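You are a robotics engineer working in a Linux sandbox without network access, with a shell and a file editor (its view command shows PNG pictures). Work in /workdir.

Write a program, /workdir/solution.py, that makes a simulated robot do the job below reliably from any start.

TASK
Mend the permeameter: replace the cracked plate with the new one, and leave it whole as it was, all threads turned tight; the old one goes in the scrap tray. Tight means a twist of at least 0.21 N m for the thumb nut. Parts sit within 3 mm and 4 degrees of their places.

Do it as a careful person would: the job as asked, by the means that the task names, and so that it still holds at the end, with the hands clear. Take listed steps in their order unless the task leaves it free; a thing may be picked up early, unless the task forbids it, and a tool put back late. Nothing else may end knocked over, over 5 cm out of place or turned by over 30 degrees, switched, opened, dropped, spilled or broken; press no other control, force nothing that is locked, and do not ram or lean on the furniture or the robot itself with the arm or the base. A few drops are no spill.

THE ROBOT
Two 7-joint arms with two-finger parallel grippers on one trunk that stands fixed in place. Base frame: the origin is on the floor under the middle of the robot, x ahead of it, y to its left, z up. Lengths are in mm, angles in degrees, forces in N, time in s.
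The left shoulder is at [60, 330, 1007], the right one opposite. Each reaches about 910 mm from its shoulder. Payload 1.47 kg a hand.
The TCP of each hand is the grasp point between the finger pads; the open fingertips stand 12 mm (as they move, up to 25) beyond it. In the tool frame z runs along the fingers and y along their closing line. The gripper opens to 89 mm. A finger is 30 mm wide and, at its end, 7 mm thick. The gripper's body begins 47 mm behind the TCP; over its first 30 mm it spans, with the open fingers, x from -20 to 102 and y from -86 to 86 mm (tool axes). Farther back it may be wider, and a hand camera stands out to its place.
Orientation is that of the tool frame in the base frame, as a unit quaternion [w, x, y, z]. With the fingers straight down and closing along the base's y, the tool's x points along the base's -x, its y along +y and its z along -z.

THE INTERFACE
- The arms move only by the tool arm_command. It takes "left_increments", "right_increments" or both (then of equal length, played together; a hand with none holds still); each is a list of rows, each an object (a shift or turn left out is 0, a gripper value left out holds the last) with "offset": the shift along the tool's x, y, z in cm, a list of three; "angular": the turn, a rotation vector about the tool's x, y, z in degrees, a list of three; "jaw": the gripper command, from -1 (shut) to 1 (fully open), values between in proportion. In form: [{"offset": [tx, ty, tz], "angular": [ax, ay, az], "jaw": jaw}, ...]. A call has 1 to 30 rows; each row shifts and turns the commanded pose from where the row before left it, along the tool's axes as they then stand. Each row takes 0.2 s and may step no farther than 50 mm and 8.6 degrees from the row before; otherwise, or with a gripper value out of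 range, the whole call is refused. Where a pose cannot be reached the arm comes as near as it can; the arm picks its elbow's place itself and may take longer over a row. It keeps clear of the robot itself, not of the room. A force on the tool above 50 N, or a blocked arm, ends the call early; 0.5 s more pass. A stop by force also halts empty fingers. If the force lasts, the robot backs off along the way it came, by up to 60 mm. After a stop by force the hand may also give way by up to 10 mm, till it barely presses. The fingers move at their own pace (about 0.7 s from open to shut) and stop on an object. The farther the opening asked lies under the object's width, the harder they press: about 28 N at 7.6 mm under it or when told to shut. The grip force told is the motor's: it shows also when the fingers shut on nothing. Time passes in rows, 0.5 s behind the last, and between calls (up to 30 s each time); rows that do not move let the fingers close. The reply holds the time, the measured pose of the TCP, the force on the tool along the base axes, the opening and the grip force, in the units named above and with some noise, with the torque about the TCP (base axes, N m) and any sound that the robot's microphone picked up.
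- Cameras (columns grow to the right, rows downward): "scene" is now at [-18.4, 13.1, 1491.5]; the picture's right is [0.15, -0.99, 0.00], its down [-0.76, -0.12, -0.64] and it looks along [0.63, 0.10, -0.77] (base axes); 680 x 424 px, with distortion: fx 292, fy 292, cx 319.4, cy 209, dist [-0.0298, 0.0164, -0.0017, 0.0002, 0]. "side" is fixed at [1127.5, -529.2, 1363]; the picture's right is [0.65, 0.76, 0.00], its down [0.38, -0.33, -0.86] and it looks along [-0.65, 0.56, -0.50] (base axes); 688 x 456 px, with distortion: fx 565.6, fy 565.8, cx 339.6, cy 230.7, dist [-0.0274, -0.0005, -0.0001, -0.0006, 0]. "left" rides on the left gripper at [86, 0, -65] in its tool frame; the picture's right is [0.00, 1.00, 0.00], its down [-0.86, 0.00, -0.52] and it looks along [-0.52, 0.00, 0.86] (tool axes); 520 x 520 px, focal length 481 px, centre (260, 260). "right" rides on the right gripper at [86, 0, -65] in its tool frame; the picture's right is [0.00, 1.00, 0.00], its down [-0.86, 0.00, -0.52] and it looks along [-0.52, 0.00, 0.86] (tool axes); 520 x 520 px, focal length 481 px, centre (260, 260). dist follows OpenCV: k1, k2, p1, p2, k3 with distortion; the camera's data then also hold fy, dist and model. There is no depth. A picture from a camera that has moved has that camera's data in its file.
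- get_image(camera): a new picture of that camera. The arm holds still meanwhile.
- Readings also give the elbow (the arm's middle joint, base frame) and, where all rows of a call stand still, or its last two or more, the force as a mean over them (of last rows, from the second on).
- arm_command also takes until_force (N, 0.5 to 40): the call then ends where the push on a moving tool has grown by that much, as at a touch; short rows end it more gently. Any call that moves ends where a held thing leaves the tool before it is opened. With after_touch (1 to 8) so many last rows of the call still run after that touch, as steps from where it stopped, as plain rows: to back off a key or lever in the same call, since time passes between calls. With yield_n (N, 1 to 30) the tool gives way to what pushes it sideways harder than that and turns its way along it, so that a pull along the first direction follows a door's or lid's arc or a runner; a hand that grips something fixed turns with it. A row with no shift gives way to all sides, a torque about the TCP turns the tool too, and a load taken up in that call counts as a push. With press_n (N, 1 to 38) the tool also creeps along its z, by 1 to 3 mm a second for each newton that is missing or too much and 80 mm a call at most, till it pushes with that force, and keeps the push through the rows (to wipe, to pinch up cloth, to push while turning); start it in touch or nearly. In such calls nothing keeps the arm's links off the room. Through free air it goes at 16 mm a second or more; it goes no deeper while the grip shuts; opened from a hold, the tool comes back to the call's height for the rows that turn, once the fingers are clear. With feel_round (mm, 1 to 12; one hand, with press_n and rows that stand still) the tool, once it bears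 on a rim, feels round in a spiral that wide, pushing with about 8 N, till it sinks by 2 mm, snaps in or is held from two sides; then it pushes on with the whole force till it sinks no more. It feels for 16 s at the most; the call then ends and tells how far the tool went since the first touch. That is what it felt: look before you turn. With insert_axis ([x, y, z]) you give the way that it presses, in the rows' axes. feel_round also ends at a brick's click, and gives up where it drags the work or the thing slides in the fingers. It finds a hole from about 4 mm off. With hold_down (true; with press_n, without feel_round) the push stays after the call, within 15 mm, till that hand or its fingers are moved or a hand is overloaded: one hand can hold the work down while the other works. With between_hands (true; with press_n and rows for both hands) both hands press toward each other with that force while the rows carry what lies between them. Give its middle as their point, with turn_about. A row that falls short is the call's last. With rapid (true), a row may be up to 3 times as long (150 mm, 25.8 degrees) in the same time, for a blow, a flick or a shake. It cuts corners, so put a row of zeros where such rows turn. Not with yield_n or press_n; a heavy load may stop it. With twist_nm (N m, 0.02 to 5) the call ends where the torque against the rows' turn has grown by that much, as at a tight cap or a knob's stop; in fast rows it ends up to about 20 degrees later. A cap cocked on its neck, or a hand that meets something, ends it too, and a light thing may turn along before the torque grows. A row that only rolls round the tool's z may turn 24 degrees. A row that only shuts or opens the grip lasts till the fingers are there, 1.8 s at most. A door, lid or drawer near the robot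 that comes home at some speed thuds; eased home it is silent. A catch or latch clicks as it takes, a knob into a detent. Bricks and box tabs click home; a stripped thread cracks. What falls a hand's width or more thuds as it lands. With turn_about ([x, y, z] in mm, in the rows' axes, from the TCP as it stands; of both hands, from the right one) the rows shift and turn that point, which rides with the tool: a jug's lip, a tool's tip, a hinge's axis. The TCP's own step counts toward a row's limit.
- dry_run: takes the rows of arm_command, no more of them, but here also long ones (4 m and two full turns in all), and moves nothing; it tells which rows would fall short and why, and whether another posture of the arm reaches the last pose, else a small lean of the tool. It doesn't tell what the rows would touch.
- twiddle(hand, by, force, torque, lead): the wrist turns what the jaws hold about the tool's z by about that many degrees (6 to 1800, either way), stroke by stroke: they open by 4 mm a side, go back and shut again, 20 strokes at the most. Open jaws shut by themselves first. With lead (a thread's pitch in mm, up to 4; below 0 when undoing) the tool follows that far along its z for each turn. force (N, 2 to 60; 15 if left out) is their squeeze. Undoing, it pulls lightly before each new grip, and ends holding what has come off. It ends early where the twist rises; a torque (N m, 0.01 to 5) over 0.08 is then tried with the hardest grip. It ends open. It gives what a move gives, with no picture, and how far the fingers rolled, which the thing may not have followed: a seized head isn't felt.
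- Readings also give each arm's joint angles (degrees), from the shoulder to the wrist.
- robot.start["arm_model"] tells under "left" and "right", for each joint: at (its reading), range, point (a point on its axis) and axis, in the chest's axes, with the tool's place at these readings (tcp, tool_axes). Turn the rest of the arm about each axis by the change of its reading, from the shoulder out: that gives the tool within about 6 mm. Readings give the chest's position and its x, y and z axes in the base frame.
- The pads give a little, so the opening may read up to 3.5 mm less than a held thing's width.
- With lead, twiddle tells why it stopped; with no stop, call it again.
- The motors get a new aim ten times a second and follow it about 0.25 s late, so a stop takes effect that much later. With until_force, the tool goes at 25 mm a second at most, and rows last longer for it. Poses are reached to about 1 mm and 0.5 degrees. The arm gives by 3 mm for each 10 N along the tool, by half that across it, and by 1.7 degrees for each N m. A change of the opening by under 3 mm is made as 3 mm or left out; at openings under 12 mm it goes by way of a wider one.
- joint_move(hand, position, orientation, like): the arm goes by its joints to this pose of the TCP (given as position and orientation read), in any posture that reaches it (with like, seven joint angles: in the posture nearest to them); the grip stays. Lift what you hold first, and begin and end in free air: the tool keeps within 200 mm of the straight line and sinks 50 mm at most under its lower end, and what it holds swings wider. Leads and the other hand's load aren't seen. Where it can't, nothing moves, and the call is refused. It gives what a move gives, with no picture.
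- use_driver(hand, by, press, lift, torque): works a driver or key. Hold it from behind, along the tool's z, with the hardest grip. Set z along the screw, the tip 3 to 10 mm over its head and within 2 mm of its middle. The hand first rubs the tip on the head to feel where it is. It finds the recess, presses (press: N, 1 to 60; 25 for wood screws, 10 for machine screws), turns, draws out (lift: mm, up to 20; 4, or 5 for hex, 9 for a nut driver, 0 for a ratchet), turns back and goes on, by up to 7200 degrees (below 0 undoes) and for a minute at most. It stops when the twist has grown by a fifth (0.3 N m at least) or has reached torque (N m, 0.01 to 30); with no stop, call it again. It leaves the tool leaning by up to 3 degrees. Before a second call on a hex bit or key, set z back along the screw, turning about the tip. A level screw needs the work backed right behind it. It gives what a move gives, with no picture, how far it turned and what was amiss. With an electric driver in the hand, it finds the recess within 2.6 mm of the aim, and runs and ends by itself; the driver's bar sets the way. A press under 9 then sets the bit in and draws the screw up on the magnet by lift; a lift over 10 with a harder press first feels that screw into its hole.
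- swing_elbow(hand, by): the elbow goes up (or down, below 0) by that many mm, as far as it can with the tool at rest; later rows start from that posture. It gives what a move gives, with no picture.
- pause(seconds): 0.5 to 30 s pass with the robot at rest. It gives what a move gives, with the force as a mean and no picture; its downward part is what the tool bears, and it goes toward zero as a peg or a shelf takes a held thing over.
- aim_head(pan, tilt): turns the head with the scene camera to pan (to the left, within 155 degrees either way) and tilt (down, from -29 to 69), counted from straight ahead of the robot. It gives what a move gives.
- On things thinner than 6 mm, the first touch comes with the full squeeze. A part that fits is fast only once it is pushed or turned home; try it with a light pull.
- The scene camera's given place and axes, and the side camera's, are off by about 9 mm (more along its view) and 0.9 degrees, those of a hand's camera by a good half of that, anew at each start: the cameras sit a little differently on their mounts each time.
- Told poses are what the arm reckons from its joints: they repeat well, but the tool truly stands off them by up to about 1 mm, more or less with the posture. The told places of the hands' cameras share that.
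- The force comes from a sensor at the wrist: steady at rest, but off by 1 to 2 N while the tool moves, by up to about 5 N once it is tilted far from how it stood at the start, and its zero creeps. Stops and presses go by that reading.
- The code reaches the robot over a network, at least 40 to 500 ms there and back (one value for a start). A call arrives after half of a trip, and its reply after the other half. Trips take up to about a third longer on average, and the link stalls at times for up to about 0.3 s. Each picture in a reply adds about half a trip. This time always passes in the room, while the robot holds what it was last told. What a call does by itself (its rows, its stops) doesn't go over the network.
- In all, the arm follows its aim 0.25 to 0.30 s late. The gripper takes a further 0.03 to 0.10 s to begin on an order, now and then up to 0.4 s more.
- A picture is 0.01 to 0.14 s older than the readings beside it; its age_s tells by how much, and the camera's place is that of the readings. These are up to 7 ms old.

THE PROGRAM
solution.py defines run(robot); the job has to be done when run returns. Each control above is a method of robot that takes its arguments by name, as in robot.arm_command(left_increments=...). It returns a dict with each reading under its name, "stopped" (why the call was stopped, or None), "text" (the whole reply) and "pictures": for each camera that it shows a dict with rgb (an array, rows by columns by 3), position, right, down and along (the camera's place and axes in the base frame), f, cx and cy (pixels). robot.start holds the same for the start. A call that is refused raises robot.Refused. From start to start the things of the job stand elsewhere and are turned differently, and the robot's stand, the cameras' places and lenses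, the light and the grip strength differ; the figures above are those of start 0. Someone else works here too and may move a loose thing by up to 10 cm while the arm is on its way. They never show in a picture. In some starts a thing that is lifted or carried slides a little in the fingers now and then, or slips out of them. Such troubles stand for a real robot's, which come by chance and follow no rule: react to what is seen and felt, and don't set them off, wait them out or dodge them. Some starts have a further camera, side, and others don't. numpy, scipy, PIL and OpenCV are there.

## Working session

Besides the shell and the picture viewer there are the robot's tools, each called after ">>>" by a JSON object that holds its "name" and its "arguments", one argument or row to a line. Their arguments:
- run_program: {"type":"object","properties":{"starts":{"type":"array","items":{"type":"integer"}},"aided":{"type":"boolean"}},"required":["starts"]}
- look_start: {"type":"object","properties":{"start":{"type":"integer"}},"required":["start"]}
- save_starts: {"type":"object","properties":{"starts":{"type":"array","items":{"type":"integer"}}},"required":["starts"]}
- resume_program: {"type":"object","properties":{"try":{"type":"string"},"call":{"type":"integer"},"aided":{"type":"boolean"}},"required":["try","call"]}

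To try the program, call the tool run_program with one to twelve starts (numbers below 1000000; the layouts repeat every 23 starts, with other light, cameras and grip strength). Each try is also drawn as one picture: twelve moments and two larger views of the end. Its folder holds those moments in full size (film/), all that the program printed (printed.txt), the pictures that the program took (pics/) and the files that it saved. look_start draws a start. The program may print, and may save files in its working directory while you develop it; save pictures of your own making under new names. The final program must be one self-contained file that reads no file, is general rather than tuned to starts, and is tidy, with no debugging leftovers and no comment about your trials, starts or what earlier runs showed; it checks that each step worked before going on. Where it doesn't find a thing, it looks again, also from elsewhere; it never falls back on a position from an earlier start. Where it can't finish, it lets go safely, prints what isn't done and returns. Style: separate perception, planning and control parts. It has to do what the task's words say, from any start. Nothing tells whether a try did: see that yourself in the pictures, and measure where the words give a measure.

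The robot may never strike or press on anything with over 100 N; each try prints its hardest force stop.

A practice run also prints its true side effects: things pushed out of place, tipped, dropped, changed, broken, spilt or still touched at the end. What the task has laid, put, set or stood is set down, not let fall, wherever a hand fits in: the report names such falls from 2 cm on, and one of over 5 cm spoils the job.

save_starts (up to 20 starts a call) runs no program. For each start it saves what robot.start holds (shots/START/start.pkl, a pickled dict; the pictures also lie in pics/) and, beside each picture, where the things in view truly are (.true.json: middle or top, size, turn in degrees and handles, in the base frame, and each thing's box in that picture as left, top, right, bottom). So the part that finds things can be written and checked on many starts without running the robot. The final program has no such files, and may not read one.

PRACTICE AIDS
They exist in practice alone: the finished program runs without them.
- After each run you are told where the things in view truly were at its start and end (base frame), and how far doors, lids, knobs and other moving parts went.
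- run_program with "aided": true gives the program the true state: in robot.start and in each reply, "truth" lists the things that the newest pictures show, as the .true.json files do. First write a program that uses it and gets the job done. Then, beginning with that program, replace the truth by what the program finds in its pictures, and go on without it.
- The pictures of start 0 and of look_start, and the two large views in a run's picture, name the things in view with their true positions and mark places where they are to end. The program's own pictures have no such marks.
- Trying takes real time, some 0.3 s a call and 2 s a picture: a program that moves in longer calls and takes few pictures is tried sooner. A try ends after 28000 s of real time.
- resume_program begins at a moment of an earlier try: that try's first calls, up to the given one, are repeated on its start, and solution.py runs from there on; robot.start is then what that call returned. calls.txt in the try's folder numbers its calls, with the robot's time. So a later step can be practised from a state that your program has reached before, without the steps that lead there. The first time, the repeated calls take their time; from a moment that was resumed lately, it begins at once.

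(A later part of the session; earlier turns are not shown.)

```bash
cd /workdir && sed -n 700,1300p solution.py
```

```text
# ======================================================================
# PLANNING
# ======================================================================

TRAVEL_HEIGHT = 172.0       # of the empty hand over the bench: it then clears the cell
TALLEST = 290.0             # that an unknown thing on the bench is taken to be
CARRY_HEIGHT = 35.0         # of a held part: it clears the tray, and has not far to fall should it slip
CARRY_STEP = 37.0           # the longest row with a held part; near the bench they are a third of that
ROLLS = (180, 160, 200, 140, 220, 120, 240, 100, 260, 80, 280, 60, 300)     # at 180 the hand's camera points outward
LEANS = tuple(range(0, 34, 2))
DETOURS = (0, 45, -45, 90, -90, 140, -140)
GATE = 85.0                 # how far to the side a part has left the cell
NEAREST_REACH = 380.0       # from the shoulder
LEAST_SLACK = -14.0         # as much as leaning the hand makes up for at a nut
MOST_SLACK = 350.0          # with more, the arm is cramped
MAP_STEP = 4.0


def azimuth(side, point):
    return bearing(point - SHOULDER[side])


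def slack(side, tool):
    """How far the arm is from its full stretch at this pose."""
    axis = tool[:3, 2]
    arm = tool[:3, 3] - WRIST_BACK * axis - SHOULDER[side]
    along = arm @ axis
    return ARM_LENGTH - np.hypot(along, np.linalg.norm(arm - along * axis) - WRIST_ASIDE)


def strain(side, tool):
    """How awkward a pose is. With the wrist rolled to its limit, the arm has to swing its elbow out."""
    wrist = abs(wrap(yaw_and_swing(tool)[0] - azimuth(side, tool[:3, 3]) - 180)) + 0.7 * tilt_of(tool)
    return tilt_of(tool) / 30 + 3 * abs(tool[2, 1]) + max(wrist - 130, 0) / 15 + 8 * (wrist > 170)


def in_reach(side, tool, pivot):
    """The pose, leaned outward about a point by as much as the arm needs to reach it."""
    for _ in range(40):
        if slack(side, tool) < 5:
            tool = turned_about(tool, pivot, lean_toward(azimuth(side, pivot), 1.0))
    return tool


def raised_to(side, tool, z):
    tool = at_height(tool, z)
    return in_reach(side, tool, tool[:3, 3])


def aloft(side, tool, level):
    """The pose, raised to travel over a bench at this level."""
    return raised_to(side, tool, max(level + TRAVEL_HEIGHT, tool[2, 3]))


def backed_off(tool):
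    return tool @ pose(-50 * UP)


def rest_pose(side, roll):
    """Up and to the side, out of the other arm's way and of the head's view."""
    point = SHOULDER[side] + [270, np.copysign(100, SHOULDER[side][1]), 113]
    return tool_pose(point, azimuth(side, point) + np.clip(roll, 60, 300))


def ready_pose(side, target, level):
    """A pose over everything, on the way out to a target, and about the joint angles that put the elbow on top there."""
    heading, sign = azimuth(side, target[:3, 3]), 1 if side == "left" else -1
    roll = np.clip((yaw_and_swing(target)[0] - heading) % 360, 60, 300)
    tool = at_height(tool_pose(SHOULDER[side] + 560 * direction(heading), heading + roll), level + TALLEST + 70)
    return tool, [-sign * heading, 25.0, 0.0, 60.0, 0.0, 95.0, sign * (roll - 180.0)]


def way(side, roll, corners, step, turn):
    """Poses along straight legs, turning the way round that keeps the wrist, now at this roll, off its limit."""
    tools = [corners[0]]
    for start, end in zip(corners, corners[1:]):
        (yaw0, swing0), (yaw1, swing1) = yaw_and_swing(start), yaw_and_swing(end)
        now, then = azimuth(side, start[:3, 3]) + roll, azimuth(side, end[:3, 3])
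        yaw0, yaw1 = now + wrap(yaw0 - now), then + (yaw1 - then) % 360
        shift = end[:3, 3] - start[:3, 3]
        if abs(wrap(yaw1 - yaw0)) < 3 and np.linalg.norm(shift[:2]) < 10:
            yaw1 = yaw0 + wrap(yaw1 - yaw0)
        count = int(max(np.linalg.norm(shift) / step, np.hypot(yaw1 - yaw0, np.linalg.norm(swing1 - swing0)) / turn)) + 1
        tools += [tool_pose(start[:3, 3] + t * shift, yaw0 + t * (yaw1 - yaw0), swing0 + t * (swing1 - swing0))
                  for t in np.arange(1, count + 1) / count]
        roll = yaw1 - then
    return tools


def stride(a, b):
    """The level way from one pose to another, or the way that takes as long as their turn."""
    return max(span(a[:3, 3], b[:3, 3]), abs(wrap(yaw_of(a) - yaw_of(b))) * CARRY_STEP / 8, 1.0)


def view_pose(side, target, level, distance, roll, pitch=0.0, aside=0.0):
    """A pose from which the hand's camera looks at a point, or a little aside of it; None if there is none."""
    yaw = azimuth(side, target) + roll
    turn = tool_pose((0, 0, 0), yaw, lean_toward(yaw, pitch))
    for away in np.arange(distance, distance + 130, 10):
        tool = in_reach(side, shifted(turn, target - apply(turn @ CAMERA, [aside, 0, away])), target)
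        if tool[2, 3] > level + TRAVEL_HEIGHT - 10:
            return tool if slack(side, tool) >= 5 and tilt_of(tool) < 36 else None
    return None


def views_all_round(side, target, level, backward):
    views = [(220, 50, 0, 30), (190, 115, 12, -30), (230, 180, -8, 0), (190, 245, 12, 30), (220, 310, -8, -30)]
    return [view_pose(side, target, level, *view) for view in views[::-1 if backward else 1]]


def nominal_hold(part, lean=0.0):
    """The part's pose in the tool's axes, when gripped with the fingers leaning about their closing line."""
    tool, tip = tool_pose((0, 0, 0), 0.0, lean_toward(180, lean)), fingertip(part.width)
    pinch, lowest = apply(tool, [[-min(0.4 * lean, 8), 0, tip], [-15, 0, tip]])
    return inverse(shifted(tool, [-pinch[0], 0, part.tips - lowest[2]]))


def tipped(part, held, lean):
    """The hold with which a part is leaned more or less than it was gripped, its lowest edge as low as before."""
    turn, corners = pose(matrix=rot(lean * held[1, :3])), corners_of(part.all_round.prisms)
    return held @ inverse(shifted(turn, (corners[:, 2].min() - apply(turn, corners)[:, 2].min()) * UP))


def release_hold(part, held, width):
    """The hold by which to plan setting a part down.

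    The hand can't lean by over 60 degrees, so the part may be set down tipped: it then sinks onto its foot,
    or, if it lay upside down, stays on its side for a second go.
    """
    lean = 90 + bearing([held[0, 2], held[2, 2]])
    release = tipped(part, held, -max(0, (lean - LEANS[-1]) / 2, lean - 60))
    return release @ pose(min(apply(inverse(release), hand_points(width))[:, 2].min(), 0) * UP)


def rescue_holds(part):
    """Ways to hold a part that lies or leans: the width gripped, the hold and a merit. An overturned head is taken by its disc."""
    grips = [(part.width, part.waist, 0, lean) for lean in range(0, 181, 15)]
    if part.shape is HEAD:
        grips += [(2 * HEAD_DISC_RADIUS, 2.5, 90, lean) for lean in range(90, 181, 15)]
    for (width, waist, yaw, lean), aside, depth in itertools.product(grips, (0, 6, -6, 11, -11), (9, 5, 2)):
        turn = tool_pose((0, 0, 0), 0.0, lean_toward(180, lean))[:3, :3].T
        held = pose([-aside, 0, fingertip(width) - depth], turn) @ upright(-waist * UP, yaw)
        sink = apply(inverse(release_hold(part, held, width)) @ held, waist * UP)[2] - waist
        if sink < 27:
            yield width, held, depth / 3 - abs(aside) / 7 - lean / 20 - max(lean - 105, 0) / 8 - 8 * (lean > 150) - sink / 10


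def tool_for(side, held, point, roll):
    """The tool's pose, at a roll, when the part that it holds stands at a point."""
    return upright(point, azimuth(side, point) + roll - yaw_and_swing(inverse(held))[0]) @ inverse(held)


def tool_over(side, part, held, point, yaw):
    """As `tool_for`, but by the hand's yaw; at the arm's full stretch, hand and part lean a little."""
    return in_reach(side, upright(point, yaw) @ inverse(held), point + (part.tips + 6) * UP)


def rolls_along(side, place):
    """The rolls at which the pads are parallel to a thing's long side, the easiest first."""
    roll = (yaw_of(place) - azimuth(side, place[:3, 3])) % 180
    return sorted((r for r in (roll, roll + 180) if 40 <= r <= 320), key=lambda r: abs(r - 180))


def lean_needed(side, part, point):
    fits = (lean for lean in LEANS if slack(side, tool_for(side, nominal_hold(part, lean), point, 180)) >= 7)
    return next(fits, np.inf)


def nut_slack(side, cell):
    """The arm's slack where it has to lift the farther nut straight off its post."""
    return min(slack(side, tool_pose(apply(cell, [x, 0, POST_TOP + 35]), 0.0)) for x in (-POST_X, POST_X))


def drawn_near(side, cell):
    """The place to which the cell has to be slid for this arm to work on it."""
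    while nut_slack(side, cell) < 3:
        cell = shifted(cell, -direction(azimuth(side, cell[:3, 3])))
    return cell


def gaps(points, solids, undersides=False):
    """How far each point is from the solids, given as (pose, prisms); without undersides they reach down for ever."""
    least, faces = np.full(len(points), np.inf), slice(None if undersides else -1)
    for place, prisms in solids:
        local = apply(inverse(place), points)
        for normals, offsets in (prism.faces for prism in prisms):
            least = np.minimum(least, (local @ normals[faces].T - offsets[faces]).max(1))
    return least


class Bench:
    """What is known of the bench and of the things on it."""

    def __init__(self):
        self.nuts = [Part("thumb nut", NUT, 31, 3.0, 11.0, (x, 0, 93), POST_TOP) for x in (POST_X, -POST_X)]
        self.head = Part("head", HEAD, 32, 12.5, 16.0, (0, 0, 71), POST_TOP - HEAD_DISC_TOP)
        self.ring = Part("soil ring", RING, 54, 16.0, 20.0, (0, 0, 31), PIN_TOP)
        self.old_plate = Part("cracked plate", OLD_PLATE, 54, 0.5, 4.5, (0, 0, GASKET_TOP), PIN_TOP)
        self.new_plate = Part("new plate", NEW_PLATE, 54, 0.5, 4.5, (0, 0, GASKET_TOP), PIN_TOP)
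        self.tray = Part("scrap tray", TRAY)
        self.stack = [self.old_plate, self.ring, self.head, *self.nuts]     # what is on the base, from the bottom up
        self.loose = [self.new_plate, self.tray]                            # what stands on the bench
        self.cell = Part("cell", cell_shape(self.stack, untouched=True))
        self.rescues = []                                                   # the poses in which fallen parts were reached for
        self.level = USUAL_BENCH_HEIGHT
        self.grid = None
        self.room = self.inland = self.headroom = None      # maps of the distance to anything, to the edge, and to unknown things

    def seat_of(self, part):
        return self.cell.place @ pose(part.seat)

    def in_tray(self, point):
        return self.tray.place is not None and bool(np.all(np.abs(apply(inverse(self.tray.place), point)[:2]) < [55, 38]))

    def standing(self, part, place):
        """The pose, brought to the height of the bench or of the tray's floor."""
        return at_height(place, self.level + TRAY_FLOOR * (part is not self.tray and self.in_tray(place[:3, 3])))

    def stands(self, part, place):
        return tilt_of(place) < 6 and abs(place[2, 3] - self.standing(part, place)[2, 3]) < 4

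    def others(self, *but):
        return [(part.place, TRAY_WALLS if part is self.tray else part.shape.prisms)
                for part in self.loose if part not in but and part.place is not None]

    def solids(self, *but):
        return [(self.cell.place, CELL_BULK)] + self.others(*but)

    def cell_solid(self):
        return self.cell.place, cell_shape(self.stack).prisms

    def screens(self, sought):
        """The things that are high enough to hide something."""
        return self.others(sought, self.old_plate, self.new_plate, *self.nuts)

    def gap(self, part, points):
        """How near the points come to the bench or to any known thing but this part."""
        return min(points[:, 2].min() - self.level, gaps(points, [self.cell_solid()] + self.others(part)).min())

    def may_stand(self, part, point):
        """A thing can't stand within the cell, and one nut is not to be taken for the other."""
        twins = [(other.place, other.shape.prisms) for other in self.loose if other is not part and other.shape is part.shape]
        return part is self.cell or gaps(point[None], twins + [self.cell_solid()])[0] > 5

    def chart(self, close_ups, overview):
        """Map the bare top, and whatever else stands on it, from pictures taken round the cell."""
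        self.grid = level_grid(self.cell.place[:3, 3], 560, MAP_STEP, self.level)
        apart = gaps(self.grid.reshape(-1, 3), self.solids()).reshape(self.grid.shape[:2])
        start = (apart > 15) & (np.linalg.norm(self.grid - self.cell.place[:3, 3], axis=2) < 110)
        for picture in (*close_ups, overview):
            picture.screens += [(self.cell.place, self.cell.shape.prisms)] + self.others()
        near = sum(plain_votes(picture, self.grid, start) for picture in close_ups)
        votes = near + 0.5 * plain_votes(overview, self.grid, start)
        bare = (votes > 0) & ndimage.binary_dilation(near > 0, iterations=3)
        strange = ndimage.binary_opening((votes < 0) & (apart > 35) & np.maximum.accumulate(bare, axis=1), iterations=7)
        top = cv2.fillConvexPoly(np.zeros(bare.shape, np.uint8), cv2.convexHull(cv2.findNonZero(np.uint8(bare | (apart < 20)))), 1)
        self.room, self.inland = (ndimage.distance_transform_edt(area) * MAP_STEP for area in (bare, top))
        self.headroom = (ndimage.distance_transform_edt(~strange) - ndimage.distance_transform_edt(strange)) * MAP_STEP

    def read(self, layer, points):
        cells = (points[:, :2] - self.grid[0, 0, :2]) / MAP_STEP
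        return ndimage.map_coordinates(layer, cells.T[::-1], order=1)

    def may_lie(self, point):
        """What looks like a part is none if it is off the mapped top or on an unknown thing, such as a picture of it."""
        return self.grid is None or min(self.read(self.inland, point[None]), self.read(self.headroom, point[None])) > 0

    def may_hover(self, tool):
        """Whether the hand is high enough to clear anything, or else hardly over anything unknown."""
        points = apply(tool, hand_points(WIDE_OPEN))
        return self.grid is None or bool(np.all((points[:, 2] > self.level + TALLEST) | (self.read(self.headroom, points) > -25)))

    def rule_out(self, point):
        self.room = np.minimum(self.room, np.maximum(np.linalg.norm(self.grid - point, axis=2) - 30, 0))

    def clearance(self, tool, part, solids):
        """Room round the open hand. Unknown things are taken to rise steeply; they count against a pose but don't forbid it."""
        points = apply(tool, hand_points(part.opening))
        unknown = np.min(self.read(self.headroom, points) + 0.5 * (points[:, 2] - self.level))
        return min(gaps(points, solids).min(), max(unknown, 1.0))

    def plan_reach(self, side, part, holds, point, rolls, solids):
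        """The first hold and pose in reach with room for the hand, else the roomiest; None if there is none."""
        best, most = None, 0.0
        for held, roll in itertools.product(holds, rolls):
            tool = tool_for(side, held, point, roll)
            room = self.clearance(tool, part, solids) if slack(side, tool) >= 6 else 0.0
< truncated lines 289-319 >
... undersides=True).min()
                if own < 1.4 or not self.may_hover(tool):
                    continue
                swept = [opened + share * (backed_off(tool) - tool)[:3, 3] for share in np.linspace(0, 1, 11)]
                room = self.gap(part, np.vstack([shut, *swept]))
                repeats = sum(np.allclose(tool, earlier, rtol=0, atol=[0.2, 0.2, 0.2, 15]) for earlier in self.rescues)
                if room > 1.4:
                    plans.append((merit + min(room, 5) - strain(side, tool) - 5 * repeats, tool, width, held))
            if plans:
                return max(plans, key=lambda plan: plan[0])
        return None

    def plan_lift(self, side, part, place, tool):
        """Poses that take a gripped part up from where it lies. A head that is cocked on the posts has to be levelled first."""
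        if part is self.head and span(place[:3, 3], self.cell.place[:3, 3]) < 30 and place[2, 2] > 0.9:
            higher_hole = max(apply(place, [[x, 0, HEAD_DISC_TOP] for x in (-POST_X, POST_X)]), key=lambda point: point[2])
            swing = lean_toward(bearing(place[:3, 2]), tilt_of(place))
            tool, place = turned_about(tool, higher_hole, swing), turned_about(place, higher_hole, swing)
        corners = apply(place, corners_of(part.shape.prisms))
        return tool, raised_to(side, tool, tool[2, 3] + max(np.max(self.lowest_safe(corners) - corners[:, 2]), 20))

    def plan_cell(self, side, part, point, held=None):
        """In the cell the fingers pass between the pins, across the line of the posts."""
        yaw = azimuth(side, self.cell.place[:3, 3]) + rolls_along(side, self.cell.place)[0]
        return tool_over(side, part, nominal_hold(part) if held is None else held, point, yaw)

    def gates(self, part, points):
        """By way of where a part gets from the cell to each point: one that can stay low passes between the posts."""
        side = np.sign(apply(inverse(self.cell.place), points)[..., 1:2])
        return self.cell.place[:3, 3] + GATE * (part.entry == PIN_TOP) * side * self.cell.place[:3, 1]

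    def lane(self, part, point):
        """The strips of bench that a part passes over between the cell and a point."""
        gate, width = self.gates(part, point), 2 * np.linalg.norm(part.shape.face, axis=1).max()
        return [(upright((gate + end) / 2, bearing(end - gate)), [Prism(rectangle(span(gate, end) + width / 2, width), 0, 1)])
                for end in (self.cell.place[:3, 3], point)]

    def plan_parking(self, side, part, held, taker):
        """A pose at which to set a held part down, if possible out of the way of the parts that leave the cell after it."""
        spots, lanes = [], []
        for later in self.stack:
            if later is self.old_plate:
                lanes += self.lane(later, self.tray.place[:3, 3]) + self.lane(later, self.new_plate.place[:3, 3])
            elif not later.thin and (plan := self.free_place(side, later, nominal_hold(later), side, spots, lanes)):
                spots.append((plan[0] @ nominal_hold(later), later.shape.prisms))
                lanes += self.lane(later, plan[1])
        farthest = 620 if tilt_of(held) > 45 else 700       # a part that is set down tipped may have to be gripped from any side
        wishes = ((spots, lanes, farthest), (spots, [], farthest), ([], [], farthest), ([], [], 790))
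        plans = (self.free_place(side, part, held, taker, *wish) for wish in wishes)
        return next(filter(None, plans), None)

    def free_place(self, side, part, held, taker, spots, lanes, farthest=700):
        """The tool's pose and the point for a part on bare top, no farther than that from the taker's shoulder.

        Places that both arms reach are kept for handing the plates over.
        """
        points = self.grid[::2, ::2][self.room[::2, ::2] > 25]
        gates = self.gates(part, points)
        far = {name: np.linalg.norm(points[:, :2] - shoulder[:2], axis=1) for name, shoulder in SHOULDER.items()}
        solids, rim = self.solids(part) + spots, face_points(part.shape.face, 1.0, [1])
        radius, size = np.linalg.norm(rim, axis=1).min(), np.linalg.norm(rim, axis=1).max()
        cost = np.linalg.norm(points - gates, axis=1)
        if part is self.new_plate:
            cost += np.linalg.norm(points - part.place[:3, 3], axis=1)
        else:
            shared = np.maximum(*far.values())
            cost += np.maximum(760 - shared if taker == side else 3 * (shared - 680), 0)
        cost += 40 * sum(gaps(gates + share * (points - gates), self.others(part)) < size + 8 for share in np.arange(0.1, 1, 0.15))
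        holds = [tipped(part, held, lean) for lean in LEANS[:5]] if part.thin else [held]
        for apart, margin in ((40, 30), (30, 20), (20, 10)):
            good = (gaps(points, solids) > radius + apart) & (self.read(self.room, points) > radius + margin)
            good &= (far[taker] > NEAREST_REACH) & (far[taker] < farthest) & (far[side] < 800) & (gaps(points, lanes) > radius + 8)
            for hold, point in itertools.product(holds, points[good][np.argsort(cost[good])]):
                for roll in ROLLS[:9]:
                    tool = tool_for(side, hold, point, roll)
                    outline = apply(tool @ hold, rim)
                    if (12 <= slack(side, tool) <= MOST_SLACK and self.read(self.room, outline).min() >= margin and gaps(outline, lanes).min() >= 8
                            and gaps(outline, solids).min() >= apart and self.clearance(tool, part, solids) >= apart / 2):
                        return tool, point
        return None

    def lowest_safe(self, points):
        """How low each point may be as it passes over the bench."""
        height = np.clip(2 * (8 - self.read(self.headroom, points)), CARRY_HEIGHT, TRAVEL_HEIGHT)
        for place, prisms in [self.cell_solid()] + self.others():
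            local = apply(inverse(place), points)
            for prism in prisms:
                normals, offsets = prism.faces
                over = (local @ normals[:-2].T - offsets[:-2]).max(1) < 14
                height[over] = np.maximum(height[over], prism.high + 9)
        return self.level + height

    def hazard(self, side, part, points):
        """How bad it is to carry a part over each point: should it slip, it is to land flat on the bench."""
        points = points * [1, 1, 0] + self.level * UP
        cramped = np.linalg.norm(points[:, :2] - SHOULDER[side][:2], axis=1) < NEAREST_REACH - 70
        return 1.0 * (gaps(points, self.others(part)) < 12) + 3.0 * ((self.read(self.inland, points) < 15) | cramped)

    def exits(self, tool):
        """Where a part may be taken first, if it is on the cell: nowhere, out to either side, or out over the nearer end."""
        outward, across = (tool - self.cell.place)[:3, 3] * [1, 1, 0], GATE * self.cell.place[:3, 1]
        on_cell = np.linalg.norm(outward) < POST_X + 12
        return [shifted(tool, on_cell * shift) for shift in (0 * UP, across, -across, outward)]

    def plan_carry(self, side, roll, part, held, width, start, goal):
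        """A low way for a held part, round other things and, if that is lower, between the posts; it ends over the goal."""
        faces = [face_points(prism.outline, level, (1, 0.5)) for prism in part.shape.prisms for level in (prism.low, prism.high)]
        outside = apply(held, np.vstack(faces))
        points = np.vstack([outside, hand_points(width)])
        best, least = None, np.inf
        for (first, last), detour in itertools.product(zip(self.exits(start), self.exits(goal)), DETOURS):
            tools = way(side, roll, [start, first, last, goal], 12.0, 6.0)
            legs = [len(way(side, roll, leg, 12.0, 6.0)) - 1 for leg in ([start, first], [last, goal])]
            bulge = np.pad(np.sin(np.linspace(0, np.pi, len(tools) - sum(legs))), legs)
            aside = detour * direction(bearing((last - first)[:3, 3]) + 90)
            tools = [shifted(tool, share * aside) for tool, share in zip(tools, bulge)]
            for _ in range(2):
                swept = np.vstack([apply(tool, points) for tool in tools])
                lifts = (self.lowest_safe(swept) - swept[:, 2]).reshape(len(tools), -1).max(1)
                heights = ndimage.maximum_filter1d(lifts + [tool[2, 3] for tool in tools], 3)
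                tools = [raised_to(side, tool, z) for tool, z in zip(tools, heights)]
            cost = sum(stride(a, b) * (1 + 16 * self.hazard(side, part, apply(b, outside)).max()
                                       + (((b @ held)[2, 3] - self.level) / 23) ** 2 + tilt_of(b @ held) / 3) for a, b in zip(tools, tools[1:]))
            if cost < least:
                best, least = tools, cost
        kept = best[:1]
        for tool, after in zip(best[1:], best[2:]):
            low = (tool @ held)[2, 3] < self.level + CARRY_HEIGHT + 10
            if low or stride(kept[-1], after) > CARRY_STEP or np.ptp([each[2, 3] for each in (kept[-1], tool, after)]) > 2:
                kept.append(tool)
        return kept + best[-1:]


# ======================================================================
# CONTROL
# ======================================================================

TOUCH = 3.5         # N
SNUG = 0.08         # N m
TIGHT = 0.4         # N m, nearly twice what is asked
UNDO = 0.8          # N m


class Mishap(Exception):
    """A step did not go as it should; it can be tried again."""


class OutOfReach(Mishap):
    """The arm fell short of a pose, or refused to go there."""


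def rows_through(tools, step):
    """The rows that lead from the first pose through the others."""
    rows = []
    for here, there in zip(tools, tools[1:]):
        change = inverse(here) @ there
        shift, turn = change[:3, 3], rotvec(change[:3, :3])
        count = int(max(np.linalg.norm(shift) / step, np.linalg.norm(turn) / 8.4)) + 1
        rows += [{"offset": (rot(-k * turn / count) @ shift / count / 10).tolist(), "angular": (turn / count).tolist()} for k in range(count)]
    return rows


class Link:
    """The robot, with its latest readings."""

    def __init__(self, robot):
        self.robot, self.readings = robot, robot.start

    def call(self, name, **arguments):
        try:
            self.readings = getattr(self.robot, name)(**arguments)
        except self.robot.Refused as refusal:
            raise OutOfReach(f"the robot refused: {refusal}") from refusal
        return self.readings

    def picture(self, camera):
        return self.robot.get_image(camera=camera)["pictures"][camera]

    def look_from_head(self, pan):
        self.call("aim_head", pan=pan, tilt=48)
        return Picture(self.picture("scene"))


class Hand:
    """One arm with its gripper and camera. `load` is the part in its fingers, `held` that part's pose there, `width` what they grip."""

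    def __init__(self, link, side, bench):
        self.link, self.side, self.bench = link, side, bench
        self.aim, self.resting, self.strained = self.pose, False, False
        self.mount, self.cast, self.calibrated = np.eye(4), None, False
        self.load, self.held, self.width, self.balked = None, None, 0.0, False

    def read(self, name):
        return np.array(self.link.readings[f"{self.side}_{name}"], float)

    @property
    def pose(self):
        w, x, y, z = self.read("orientation")
        return pose(self.read("position"), Rotation.from_quat([x, y, z, w]).as_matrix())

    @property
    def roll(self):
        return 180 + self.read("joint angles")[6] * (1 if self.side == "left" else -1)

    @property
    def opening(self):
        return float(self.read("grip_width"))

    @property
    def grips(self):
        return self.width - 5 < self.opening < self.width + 3 and self.read("gripper_force") > 5

    def play(self, rows, **options):
        """Run the rows; tells why they were stopped, if they were."""
        self.resting = False
        for first in range(0, len(rows), 30):
            batch = rows[first:first + 30]
            reply = self.link.call("arm_command", **{f"{self.side}_increments": batch}, **options)
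            short = "out of reach" in reply["text"]
            for row in batch:
                self.aim = self.aim @ pose(10 * np.array(row.get("offset", [0, 0, 0])), rot(row.get("angular", [0, 0, 0])))
            if reply["stopped"] or short or "press_n" in options:
                self.aim = self.pose
            if self.load and not self.grips:
                lost = self.let_go()
                raise Mishap(f"the {lost.name} slipped out of the fingers")
            if short:
                self.strained = True
                raise OutOfReach("a pose was out of reach")
            if reply["stopped"]:
                return reply["stopped"]
        return None

    def follow(self, tools, step):
        stopped = self.play(rows_through([self.aim, *tools], step))
        if stopped:
            raise Mishap(f"the arm was stopped: {stopped}")

    def move(self, target, step=30.0):
        self.follow(way(self.side, self.roll, [self.aim, target], step, 8.0)[1:], step)

    def carry(self, goal):
        self.follow(self.bench.plan_carry(self.side, self.roll, self.load, self.held, self.width, self.aim, goal), CARRY_STEP)

    def feel(self, target, step=1.0, force=TOUCH):
        """Move toward a pose; tells whether something was touched on the way."""
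        return self.play(rows_through(way(self.side, self.roll, [self.aim, target], step, 8.0), step), until_force=force) is not None

    def approach(self, target):
        if self.feel(target, 4.0, TOUCH + 1.5):
            raise Mishap("something is in the hand's way")

    def trim(self, target):
        """Take out most of what the arm has fallen short of a pose."""
        for _ in range(4):
            self.play([{}])
            error = inverse(self.pose) @ target
            shift, turn = error[:3, 3], rotvec(error[:3, :3])
            if np.linalg.norm(shift[:2]) < 0.45 and abs(shift[2]) < 1.0 and np.linalg.norm(turn) < 0.5:
                break
            self.move(self.aim @ pose(0.6 * shift, rot(0.6 * turn)))
        self.aim = target

    def rise(self):
        if self.aim[2, 3] < self.bench.level + TRAVEL_HEIGHT - 12:
            self.move(aloft(self.side, self.aim, self.bench.level), 20.0)

    def hover(self, target):
        leaning_back = self.read("joint angles")[1] < 0 and span(self.aim[:3, 3], target[:3, 3]) > 60
        if self.resting or self.strained or leaning_back:
            self.unwind(target)
        self.rise()
        self.move(aloft(self.side, target, self.bench.level))

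    def rest(self):
        if not self.resting:
            self.rise()
            self.move(rest_pose(self.side, self.roll))
            self.resting = True

    def lift_clear(self):
        if self.aim[2, 3] < self.bench.level + TALLEST:
            self.move(raised_to(self.side, self.aim, self.bench.level + TALLEST), 20.0)
```

```bash
cd /workdir && sed -n 1300,1899p solution.py
```

```text
            self.move(raised_to(self.side, self.aim, self.bench.level + TALLEST), 20.0)

    def unwind(self, target):
        """Set out for a pose in a good posture. With the upper arm leaning back or the elbow sunk, the joints' limits get in the way."""
        self.aim = self.pose
        tool, posture = ready_pose(self.side, target, self.bench.level)
        for get_clear in (self.lift_clear, self.rest):
            with suppress(OutOfReach):
                get_clear()
                self.link.call("joint_move", hand=self.side, position=tool[:3, 3].tolist(), like=[float(angle) for angle in posture],
                               orientation=np.roll(Rotation.from_matrix(tool[:3, :3]).as_quat(), 1).tolist())
                break
        self.aim, self.resting, self.strained = self.pose, False, False

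    def jaws(self, opening):
        self.play([{"jaw": float(np.clip(2 * opening / WIDE_OPEN - 1, -1, 1))}])

    def shut_on(self, part, width=None):
        self.width = width or part.width
        self.jaws(self.width - 15)
        if not self.grips:
            raise Mishap(f"the fingers closed to {self.opening:.0f} mm, not on the {part.name}")

    def let_go(self):
        """Open the fingers; the part is then thought to stand where it was held."""
        part, self.load = self.load, None
        place = self.pose @ self.held
        part.place = self.bench.standing(part, upright(place[:3, 3], yaw_of(place)))
        self.bench.loose.append(part)
        self.jaws(self.width + PLAY)
        return part

    def look(self):
        """A picture from the hand at rest. The aim is also drawn to the measured pose, from which stops and presses part it."""
        self.play([{}])
        self.aim = shifted(self.aim, 0.5 * (self.pose - self.aim)[:3, 3])
        picture = Picture(self.link.picture(self.side), self.pose[:3, 3], self.opening, self.mount, self.cast)
        self.cast = picture.cast
        return picture

    def check_hold(self):
        """See how the part sits in the fingers; tells how far it has slid aside or outward from how it was thought to."""
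        before, seen = self.held, find_in_hand(self.look(), self.load.shape, self.held)
        self.held = before if seen is None else seen
        aside, _, outward = (self.held - before)[:3, 3]
        return np.hypot(aside, max(outward, 0))

    def touch_down(self, tool, margin):
        """Come down gently on what should be met at this pose; tells how far above it that was."""
        if not (self.feel(shifted(tool, margin * UP), 4.0, TOUCH + 1.5) or self.feel(shifted(tool, -(margin + 3) * UP))):
            raise Mishap("there was nothing to be felt below")
        self.play([{}])
        self.aim = self.pose
        return self.aim[2, 3] - tool[2, 3]

    def put_down(self, tool):
        """Lower the held part till it stands, and leave it there. If it touches early at two places, it just hangs low."""
        self.balked = self.touch_down(tool, 11.0) > 8 and not self.balked
        if self.balked:
            raise Mishap(f"the {self.load.name} came down on something")
        self.let_go()
        self.move(backed_off(self.aim), 8.0)
        self.rise()

    def ease_in(self, tool):
        """Lower the held part along its guides; tells whether it has come down to this pose.

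        If it catches, it is pressed lightly, and then felt round. A part that slides in the fingers ends a little early.
        """
        if not self.feel(shifted(tool, -4 * UP), 1.3):
            return False
        for allowance, options in ((3.0, {}), (6.0, {"feel_round": 3})):
            if self.pose[2, 3] > tool[2, 3] + allowance:
                self.play([{}] * 10, press_n=8, **options)
        return self.pose[2, 3] < tool[2, 3] + 6.0

    def grasp(self, part, tool, floor):
        """Grip a part from above. A thin one is gripped at a height felt from the floor beside it."""
        if part.thin:
            low = part.tips - floor + (fingertip(part.width) - fingertip(part.opening)) * abs(tool[2, 2])
            error = self.touch_down(shifted(tool, -low * UP), 5.0)
            if error > 4:
                raise Mishap(f"the fingers came down on something beside the {part.name}")
            tool = shifted(tool, error * UP)
            self.move(tool)
        else:
            self.approach(tool)
        self.shut_on(part)

    def twiddle(self, nut, seat, by, torque):
        """Turn a nut on the post over its seat; tells why that ended early, if it did."""
        calls, raised = int(np.ceil(abs(by) / 900)), nut.place[2, 3] - seat[2]
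        for _ in range(calls):
            point = seat + np.clip(raised, 0, THREAD_TRAVEL) * UP
            tool = tool_over(self.side, nut, nominal_hold(nut), point, yaw_and_swing(self.aim)[0])
            self.move(tool)
            self.trim(tool)
            reply = self.link.call("twiddle", hand=self.side, by=float(by / calls), force=15 if by > 0 else 25, torque=torque,
                                   lead=float(np.copysign(PITCH, by)))
            self.aim = self.pose
            if reply["stopped"]:
                return reply["stopped"]
            raised -= reply["fingers rolled"] / 360 * PITCH
        return ""


# ======================================================================
# THE JOB
# ======================================================================

TRIES = 6
LOOSE = 1.3     # how far over the head the nuts stand before they are tightened


class Job:
    """The steps of the repair. Each goes by what is seen, so that it can be begun again after a mishap."""

    def __init__(self, robot):
        self.link, self.bench = Link(robot), Bench()
        self.hands = {side: Hand(self.link, side, self.bench) for side in SHOULDER}
        self.main = self.active = self.hands["left"]    # the hand that works on the cell, and the one now at work

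    def steps(self):
        bench = self.bench
        return ([("find the cell, the new plate and the scrap tray", self.survey, ()),
                 ("slide the cell within reach", self.draw_near, ())]
                + [(f"take off the {part.name}", self.take_off, (part,)) for part in (*bench.nuts, bench.head, bench.ring)]
                + [("put the cracked plate in the scrap tray", self.scrap, (bench.old_plate,))]
                + [(f"put on the {part.name}", self.put_on, (part,)) for part in (bench.new_plate, bench.ring, bench.head, *bench.nuts)]
                + [("tighten the thumb nuts", self.clamp, ())])

    def attempt(self, step, *parts):
        for done in range(TRIES):
            try:
                if done:
                    self.recover(*parts)
                step(*parts)
                return True
            except Mishap as mishap:
                print(f"  {mishap}")
        return False

    def recover(self, part=None):
        """Empty the hand, and see whether the part has ended up on the cell or on the bench."""
        hand = self.active
        hand.aim = hand.pose
        if not hand.load and hand.read("gripper_force") > 5:
            hand.jaws(hand.opening + 14)
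        if hand.strained:
            hand.unwind(hand.aim)
        if hand.load:
            hand.check_hold()
            self.park(hand)
        hand.rise()
        if part and (part in self.bench.stack or span(part.place[:3, 3], self.bench.cell.place[:3, 3]) < SEARCH_REACH):
            self.inspect(part, dropped=True)
        if part in self.bench.loose:
            self.retrieve(part)

    def stand_down(self):
        """Let go safely, if need be on whatever is right below the hand, and take the arms out of the way."""
        self.attempt(self.recover)
        if self.active.load:
            with suppress(Mishap):
                self.active.feel(at_height(self.active.aim, self.bench.level), 2.0)
                self.active.let_go()
        for hand in self.hands.values():
            self.attempt(hand.rest)

    def use(self, hand):
        if hand is not self.active:
            self.active.rest()
            self.active = hand
        return hand

    def hand_for(self, part, point):
        """The hand to work at a point: the main one, unless the other has to lean much less."""
        return min(self.hands.values(), key=lambda hand: (lean_needed(hand.side, part, point) + 10 * (hand is not self.main),
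                                                          span(point, SHOULDER[hand.side])))

    # ------------------------------------------------------------------ looking

    def clues(self, part):
        """Rough places for a thing: where it was, then from the head's camera, then from high over the bench."""
        bench, middle = self.bench, np.array([650.0, 0.0, self.bench.level])
        if part.place is not None:
            yield part.place
        for pan in (0, 25, -25):
            self.active.rest()
            picture = self.link.look_from_head(pan)
            picture.screens += bench.screens(part)
            yield from (place for _, place in blobs(picture, part.shape, bench.level, middle, 500) if bench.may_lie(place[:3, 3]))
        for side, heading in itertools.product(SHOULDER, (-20, 10, -45)):
            point = at_height(pose(SHOULDER[side] + 650 * direction(heading if side == "left" else -heading)), bench.level)[:3, 3]
            for picture in self.views(self.hands[side], [view_pose(side, point, bench.level, 440, 180)], part):
                yield from (place for _, place in blobs(picture, part.shape, bench.level, point, 300) if bench.may_lie(place[:3, 3]))

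    def look_for(self, hand, sought):
        """A picture in which the other known things are marked."""
        picture = hand.look()
        picture.screens += self.bench.screens(sought)
        if sought is not self.bench.cell:
            picture.screens.append(self.bench.cell_solid())
        return picture

    def views(self, hand, tools, sought):
        """Pictures from those of the poses that are safe and that the arm reaches."""
        for tool in (tool for tool in tools if tool is not None and self.bench.may_hover(tool)):
            try:
                self.use(hand).hover(tool)
            except OutOfReach:
                continue
            yield self.look_for(hand, sought)

    def sight(self, hand, picture, part, expected):
        """Note where the picture shows a thing on the bench; tells whether it does."""
        bench, depth = self.bench, 0.3 if hand.calibrated else 12
        place = find(picture, part.shape, bench.standing(part, expected), SEARCH_REACH, depth, lambda point: bench.may_stand(part, point))
        if place is not None:
            part.place = bench.standing(part, place)
        return place is not None

    def search(self, part, dropped=False):
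        """Note where a thing stands. One that may have been dropped is seen from all round; if it has fallen over, gives its pose."""
        bench = self.bench
        for clue in self.clues(part):
            foot = at_height(clue, bench.level)[:3, 3]
            point = foot + part.shape.level * UP
            outlooks = ((320, 180), (380, 120), (380, 240)) if clue is part.place else ((300, 180),)
            tools = {hand: [view_pose(side, point, bench.level, *outlook) for outlook in outlooks] for side, hand in self.hands.items()}
            hand = min(tools, key=lambda h: (tools[h][0] is None, span(point, SHOULDER[h.side]) - 200 * h.calibrated))
            pictures, doubtful = self.views(hand, tools[hand], part), False
            if dropped:
                pictures = [*pictures, *self.views(hand, views_all_round(hand.side, point, bench.level, hand.roll > 180), part)]
                hand.strained |= bool(pictures)
                place = find_fallen(pictures, part, foot, partial(bench.gap, part)) if pictures else None
                if place is not None and not bench.stands(part, place):
                    return place
                clue, doubtful = (clue, True) if place is None else (upright(place[:3, 3], yaw_of(place)), False)
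            if any(self.sight(hand, picture, part, clue) and (not doubtful or bench.may_lie(part.place[:3, 3])) for picture in pictures):
                return None
        raise Mishap(f"the {part.name} is nowhere to be seen")

    def calibrate(self, hand, part):
        """Find how the camera sits on the hand, by looking at a thing from all round; gives the pictures."""
        pictures, places, hand.mount = [], [], np.eye(4)
        tools = views_all_round(hand.side, apply(part.place, part.shape.level * UP), self.bench.level, hand.roll > 180)
        for picture in self.views(hand, tools, part):
            place = find(picture, part.shape, part.place, 60, 12)
            if place is not None:
                pictures.append(picture)
                places.append(place)
        fit = calibrate(pictures, places, part.shape) if len(pictures) >= 3 else None
        if fit is None or fit.support < 0.75:
            self.search(part)
            raise Mishap(f"the views of the {part.name} did not agree")
        hand.mount, part.place, hand.calibrated = fit.mount, fit.place, True
        return pictures

    def correct_height(self, hand, part, error):
        """What the camera took for a thing's height was low by this much; so the camera sits higher on the hand."""
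        hand.mount = inverse(CAMERA) @ shifted(CAMERA @ hand.mount, [0, 0, -error])
        part.place = shifted(part.place, error * UP)

    def over_seat(self, part, dropped=False):
        """Hover over a part's seat and take the cell's place anew, unless a dropped part hides it; gives the picture."""
        bench, hand = self.bench, self.use(self.main)
        others = [p for p in bench.stack if p is not part]
        stacks = [others + [part], others][::1 if part in bench.stack else -1]
        for _ in range(3):
            hand.hover(bench.plan_cell(hand.side, part, bench.seat_of(part)[:3, 3]))
            hand.jaws(part.opening)
            picture = hand.look()
            picture.screens += bench.screens(part)
            before, place = bench.cell.place, find_cell(picture, stacks, bench.cell.place)
            if place is None and not dropped:
                bench.cell.shape = cell_shape(stacks[0])
                self.search(bench.cell)
                self.use(hand)
                continue
            bench.cell.place = before if place is None else at_height(place, bench.level)
            if span(bench.cell.place[:3, 3], before[:3, 3]) < 15:
                picture.screens.append((bench.cell.place, cell_shape(others).prisms))
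                return picture
        raise Mishap("the cell could not be made out")

    def inspect(self, part, dropped=False):
        """See whether a part is on the cell, and note it; tells whether it sits in its seat. One far askew counts as loose."""
        bench, picture = self.bench, self.over_seat(part, dropped)
        place = find_on_cell(picture, part, bench.seat_of(part))
        most_tilt, most_shift = (6, 5) if part is bench.head else (12, np.inf)
        loose = place is None or tilt_of(place) > most_tilt or span(place[:3, 3], bench.seat_of(part)[:3, 3]) > most_shift
        here, there = (bench.loose, bench.stack) if loose else (bench.stack, bench.loose)
        if part in there:
            there.remove(part)
            here.append(part)
        if loose:
            part.place = bench.cell.place if part.place is None else part.place
            return False
        part.place, error = place, inverse(bench.seat_of(part)) @ place
        return np.linalg.norm(error[:2, 3]) < 2.2 and abs(error[2, 3]) < 2.2 and tilt_of(error) < 3

    def height_of(self, nut):
        """How far a nut is seen to stand over its seat."""
        self.inspect(nut)
        if nut not in self.bench.stack:
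            raise Mishap("the thumb nut is not on its post")
        return nut.place[2, 3] - self.bench.seat_of(nut)[2, 3]

    # ------------------------------------------------------------------ moving things about the bench

    def line_up(self, hand, part, leans):
        """Bring the hand close over a part on the bench, looking at it from high up and again from there; gives hold and pose."""
        looks = 0
        for _ in range(7):
            plan = self.bench.plan_grip(hand.side, part, leans)
            if plan is None:
                raise Mishap(f"the {part.name} lies where this hand can't grip it")
            if looks == 2:
                return plan
            self.use(hand).hover(plan[1])
            if looks:
                hand.move(shifted(plan[1], 55 * UP), 20.0)
            before = part.place
            if self.sight(hand, self.look_for(hand, part), part, before):
                looks = looks + 1 if span(before[:3, 3], part.place[:3, 3]) < (30, 6)[looks] else 0
            else:
                self.search(part)
                looks = int(looks == 0 and span(before[:3, 3], part.place[:3, 3]) < 30)
        raise Mishap(f"the {part.name} does not stay where it is seen")

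    def pick(self, hand, part, leans):
        """Grip a part on the bench, lift it a little and see that it is held well."""
        if not hand.calibrated:
            self.calibrate(hand, part)
            self.correct_height(hand, part, self.bench.standing(part, part.place)[2, 3] - part.place[2, 3])
        hand.jaws(part.opening)
        held, tool = self.line_up(hand, part, leans)
        hand.grasp(part, tool, 0.0)
        self.bench.loose.remove(part)
        hand.load, hand.held, gripped = part, held, hand.aim
        hand.move(shifted(gripped, 12 * UP), 4.0)
        if hand.check_hold() > 3:
            hand.put_down(gripped)
            raise Mishap(f"the {part.name} was not held well")

    def park(self, hand, taker=None):
        plan = self.bench.plan_parking(hand.side, hand.load, release_hold(hand.load, hand.held, hand.width), (taker or hand).side)
        if plan is None:
            raise Mishap(f"there is no room to put the {hand.load.name} down")
        try:
            hand.carry(plan[0])
            hand.put_down(plan[0])
        except Mishap:
            self.bench.rule_out(plan[1])
            raise

    def stand_up(self, part, place):
        """Grip a part as it lies or leans, and set it down upright."""
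        bench = self.bench
        plans = {hand: plan for hand in self.hands.values() if (plan := bench.plan_rescue(hand.side, part, place))}
        if not plans:
            raise Mishap(f"the {part.name} lies where no hand can grip it")
        hand = max(plans, key=lambda hand: plans[hand][0] + 4 * (hand is self.active))
        _, tool, width, held = plans[hand]
        bench.rescues.append(tool)
        self.use(hand).hover(backed_off(tool))
        hand.jaws(width + PLAY)
        hand.approach(backed_off(tool))
        hand.trim(backed_off(tool))
        hand.approach(tool)
        hand.shut_on(part, width)
        bench.loose.remove(part)
        hand.load, hand.held = part, held
        if any(hand.feel(higher, 2.0, 10.0) for higher in bench.plan_lift(hand.side, part, place, tool)):
            hand.feel(tool, 2.0, 10.0)
            hand.let_go()
            raise Mishap(f"the {part.name} is caught on something")
        self.park(hand, self.main)

    def retrieve(self, part):
        """Find a part after a mishap, and stand it up if need be."""
        for _ in range(4):
            place = self.search(part, dropped=True)
            if place is None:
                return
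            print(f"  the {part.name} has fallen over")
            self.stand_up(part, place)
        raise Mishap(f"the {part.name} does not stay upright")

    def fetch(self, hand, part, leans):
        """Get a part from the bench into this hand; one that lies badly for that is first put down elsewhere."""
        if self.bench.plan_grip(hand.side, part, leans) is None:
            helpers = (self.hand_for(part, part.place[:3, 3]), *self.hands.values())
            helper = next((each for each in helpers if self.bench.plan_grip(each.side, part, LEANS)), None)
            if helper is None:
                self.stand_up(part, part.place)
            else:
                self.pick(self.use(helper), part, LEANS)
                self.park(helper, hand)
        self.pick(self.use(hand), part, leans)

    # ------------------------------------------------------------------ work on the cell

    def grip_on_cell(self, part):
        """The pose in which to grip a part where it was last seen on the cell."""
        return self.bench.plan_cell(self.main.side, part, part.place[:3, 3])

    def slide(self, goal):
        """Slide the whole cell by the bar of its head, taking a little of its weight."""
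        bench, hand = self.bench, self.main
        if not self.inspect(bench.head):
            raise Mishap("the head is not in its seat")
        hand.grasp(bench.head, self.grip_on_cell(bench.head), 0.0)
        end = goal @ inverse(bench.cell.place) @ hand.aim
        hand.move(shifted(hand.aim, 2.5 * UP), 1.0)
        hand.move(shifted(end, 2.5 * UP), 2.0)
        for _ in range(3):
            hand.move(shifted(hand.aim, 0.7 * (end - hand.pose)[:3, 3] * [1, 1, 0]), 1.0)
        hand.move(at_height(hand.aim, end[2, 3]), 1.0)
        hand.jaws(bench.head.opening)
        bench.cell.place = goal
        self.inspect(bench.head)

    def turn(self, nut, by, torque):
        """Turn a nut that has just been looked at; tells why that ended early, if it did."""
        self.main.approach(self.grip_on_cell(nut))
        return self.main.twiddle(nut, self.bench.seat_of(nut)[:3, 3], by, torque)

    def take_out(self, part):
        """Lift a part off the cell, straight up till it is clear of what guides it."""
        bench, hand = self.bench, self.main
        self.inspect(part)
        if part not in bench.stack:
            raise Mishap(f"the {part.name} is not on the cell")
        if part.shape is not NUT:
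            hand.grasp(part, self.grip_on_cell(part), bench.level + BASE_TOP - part.place[2, 3])
        elif "come off" in self.turn(part, -4500, UNDO):
            hand.shut_on(part)
        else:
            raise Mishap("the thumb nut has not come off its thread")
        gripped = hand.aim
        clear = bench.level + part.entry + 9 + nominal_hold(part)[2, 3]
        if hand.feel(raised_to(hand.side, gripped, max(clear, gripped[2, 3])), 2.0, 10.0) and hand.grips:
            hand.move(gripped, 2.0)
            raise Mishap(f"the {part.name} sticks")
        bench.stack.remove(part)
        hand.load, hand.held = part, nominal_hold(part)
        hand.check_hold()

    def insert(self, part):
        """Lower the held part into its seat; a nut only as far as the start of its thread."""
        bench, hand = self.bench, self.main
        seat = shifted(bench.seat_of(part), THREAD_TRAVEL * UP * (part.shape is NUT))
        entry = at_height(seat, bench.level + part.entry + 4)
        hand.carry(bench.plan_cell(hand.side, part, entry[:3, 3], hand.held))
        hand.check_hold()
        if tilt_of(hand.held) > 2:
            raise Mishap(f"the {part.name} sits askew in the fingers")
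        above = bench.plan_cell(hand.side, part, entry[:3, 3], hand.held)
        hand.approach(above)
        hand.trim(above)
        if not hand.ease_in(shifted(above, (seat - entry)[:3, 3])):
            hand.feel(above, 2.0, 10.0)
            raise Mishap(f"the {part.name} does not go down into its seat")
        bench.loose.remove(hand.let_go())
        bench.stack.append(part)
        part.place = seat

    def settle(self, part):
        """Tells whether a part sits in its seat; a nut is first turned till it stands just clear of the head."""
        if part.shape is not NUT:
            return self.inspect(part)
        for _ in range(7):
            excess = self.height_of(part) - LOOSE
            if abs(excess) < 0.8:
                return True
            self.turn(part, 360 * excess / PITCH, SNUG if excess > 0 else UNDO)
        return False

    def tighten(self, nut, torque):
        """Turn a nut till a fresh grip no longer moves it. Hard turns are kept short, or they might wind the cell round."""
        for _ in range(6):
            self.height_of(nut)
            if "torque asked" in self.turn(nut, 150 if torque > SNUG else 900, torque) and self.link.readings["fingers rolled"] < 60:
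                return
        raise Mishap("a thumb nut has not become tight")

    # ------------------------------------------------------------------ the steps

    def survey(self):
        bench, cell = self.bench, self.bench.cell
        for hand in self.hands.values():
            if not hand.resting:
                hand.move(aloft(hand.side, hand.aim, SHOULDER[hand.side][2] - 80))
                hand.rest()
        overview, middle = self.link.look_from_head(0), np.array([650.0, 0.0, bench.level])
        rough = {part: next(iter(blobs(overview, part.shape, bench.level, middle, 500)), (0, None)) for part in (cell, *bench.loose)}
        if cell.place is None:
            cell.place = rough[cell][1]
            self.search(cell)
        self.main = max(self.hands.values(), key=lambda hand: nut_slack(hand.side, cell.place))
        hand = self.use(self.main)
        hand.jaws(WIDE_OPEN)
        pictures = self.calibrate(hand, cell)
        hand.jaws(bench.head.opening)
        tool = bench.plan_cell(hand.side, bench.head, apply(cell.place, bench.head.seat))
        tool = at_height(tool, cell.place[2, 3] + bench.head.seat[2] + HEAD_DISC_TOP + fingertip(hand.opening))
        hand.hover(tool)
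        error = hand.touch_down(tool, 6.0)
        hand.rise()
        if abs(error) > 4.5:
            raise Mishap("the cell is not as high as it seemed")
        self.correct_height(hand, cell, error)
        bench.level = cell.place[2, 3]
        for picture in pictures:
            picture.camera = picture.told @ hand.mount
        if rough[cell][1] is not None and span(rough[cell][1][:3, 3], cell.place[:3, 3]) < 80:
            overview.camera = overview.told = shifted(overview.camera, cell.place[:3, 3] - rough[cell][1][:3, 3])
        for part in bench.loose:
            found = [find_whole(picture, part.shape, cell.place, 400) for picture in pictures]
            found += [place for score, place in blobs(overview, part.shape, bench.level, middle, 500, 1) if score > 0.6]
            part.place = next((at_height(place, bench.level) for place in found if place is not None), None)
            if part.place is None:
                self.search(part)
        bench.chart(pictures, overview)

    def draw_near(self):
        if nut_slack(self.main.side, self.bench.cell.place) < LEAST_SLACK:
            self.slide(drawn_near(self.main.side, self.bench.cell.place))
            if nut_slack(self.main.side, self.bench.cell.place) < LEAST_SLACK:
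                raise Mishap("the cell is still too far off")

    def take_off(self, part):
        if part in self.bench.stack:
            self.take_out(part)
            self.park(self.main)

    def scrap(self, plate):
        bench = self.bench
        self.search(bench.tray)
        if plate in bench.stack or not bench.in_tray(plate.place[:3, 3]):
            point = bench.tray.place[:3, 3]
            hand = self.hand_for(plate, point)
            lean = lean_needed(hand.side, plate, point)
            if plate in bench.stack:
                self.take_out(plate)
                if hand is not self.main or lean > 12:
                    self.park(self.main, hand)
            if not hand.load:
                self.fetch(hand, plate, [angle for angle in LEANS if angle >= min(lean, LEANS[-1])])
            plan = bench.plan_scrap(hand.side, hand.held)
            if plan is None:
                raise Mishap("the scrap tray is out of this hand's reach")
            hand.carry(plan[1])
            hand.put_down(plan[1])
            self.search(bench.tray)
            self.search(plate)
        if not bench.in_tray(plate.place[:3, 3]):
            raise Mishap("the cracked plate is not in the scrap tray")
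        bench.loose.remove(plate)

    def put_on(self, part):
        if part in self.bench.stack:
            if self.settle(part):
                return
            self.take_out(part)
            self.park(self.main)
        self.over_seat(part)
        self.fetch(self.main, part, [0])
        self.insert(part)
        if not self.settle(part):
            raise Mishap(f"the {part.name} does not sit in its seat")

    def clamp(self):
        """Tighten the nuts by turns, since one tightened alone tips the head and jams the other."""
        first, second = sorted(self.bench.nuts, key=lambda nut: nut.place[2, 3])
        self.put_on(first)
        self.put_on(second)
        self.tighten(second, SNUG)
        self.height_of(second)
        self.turn(second, -120, UNDO)
        self.tighten(first, SNUG)
        for nut in (second, first) * 2:
            self.tighten(nut, TIGHT)
        if max(abs(self.height_of(nut)) for nut in (first, second)) > 1.8:
            raise Mishap("the head is not clamped level")


def run(robot):
    job = Job(robot)
    steps = job.steps()
    while steps:
        what, step, parts = steps[0]
        print(what)
        if not job.attempt(step, *parts):
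            break
        steps.pop(0)
    job.stand_down()
    print("Not done: " + "; ".join(what for what, _, _ in steps) if steps else "The permeameter is mended.")
```

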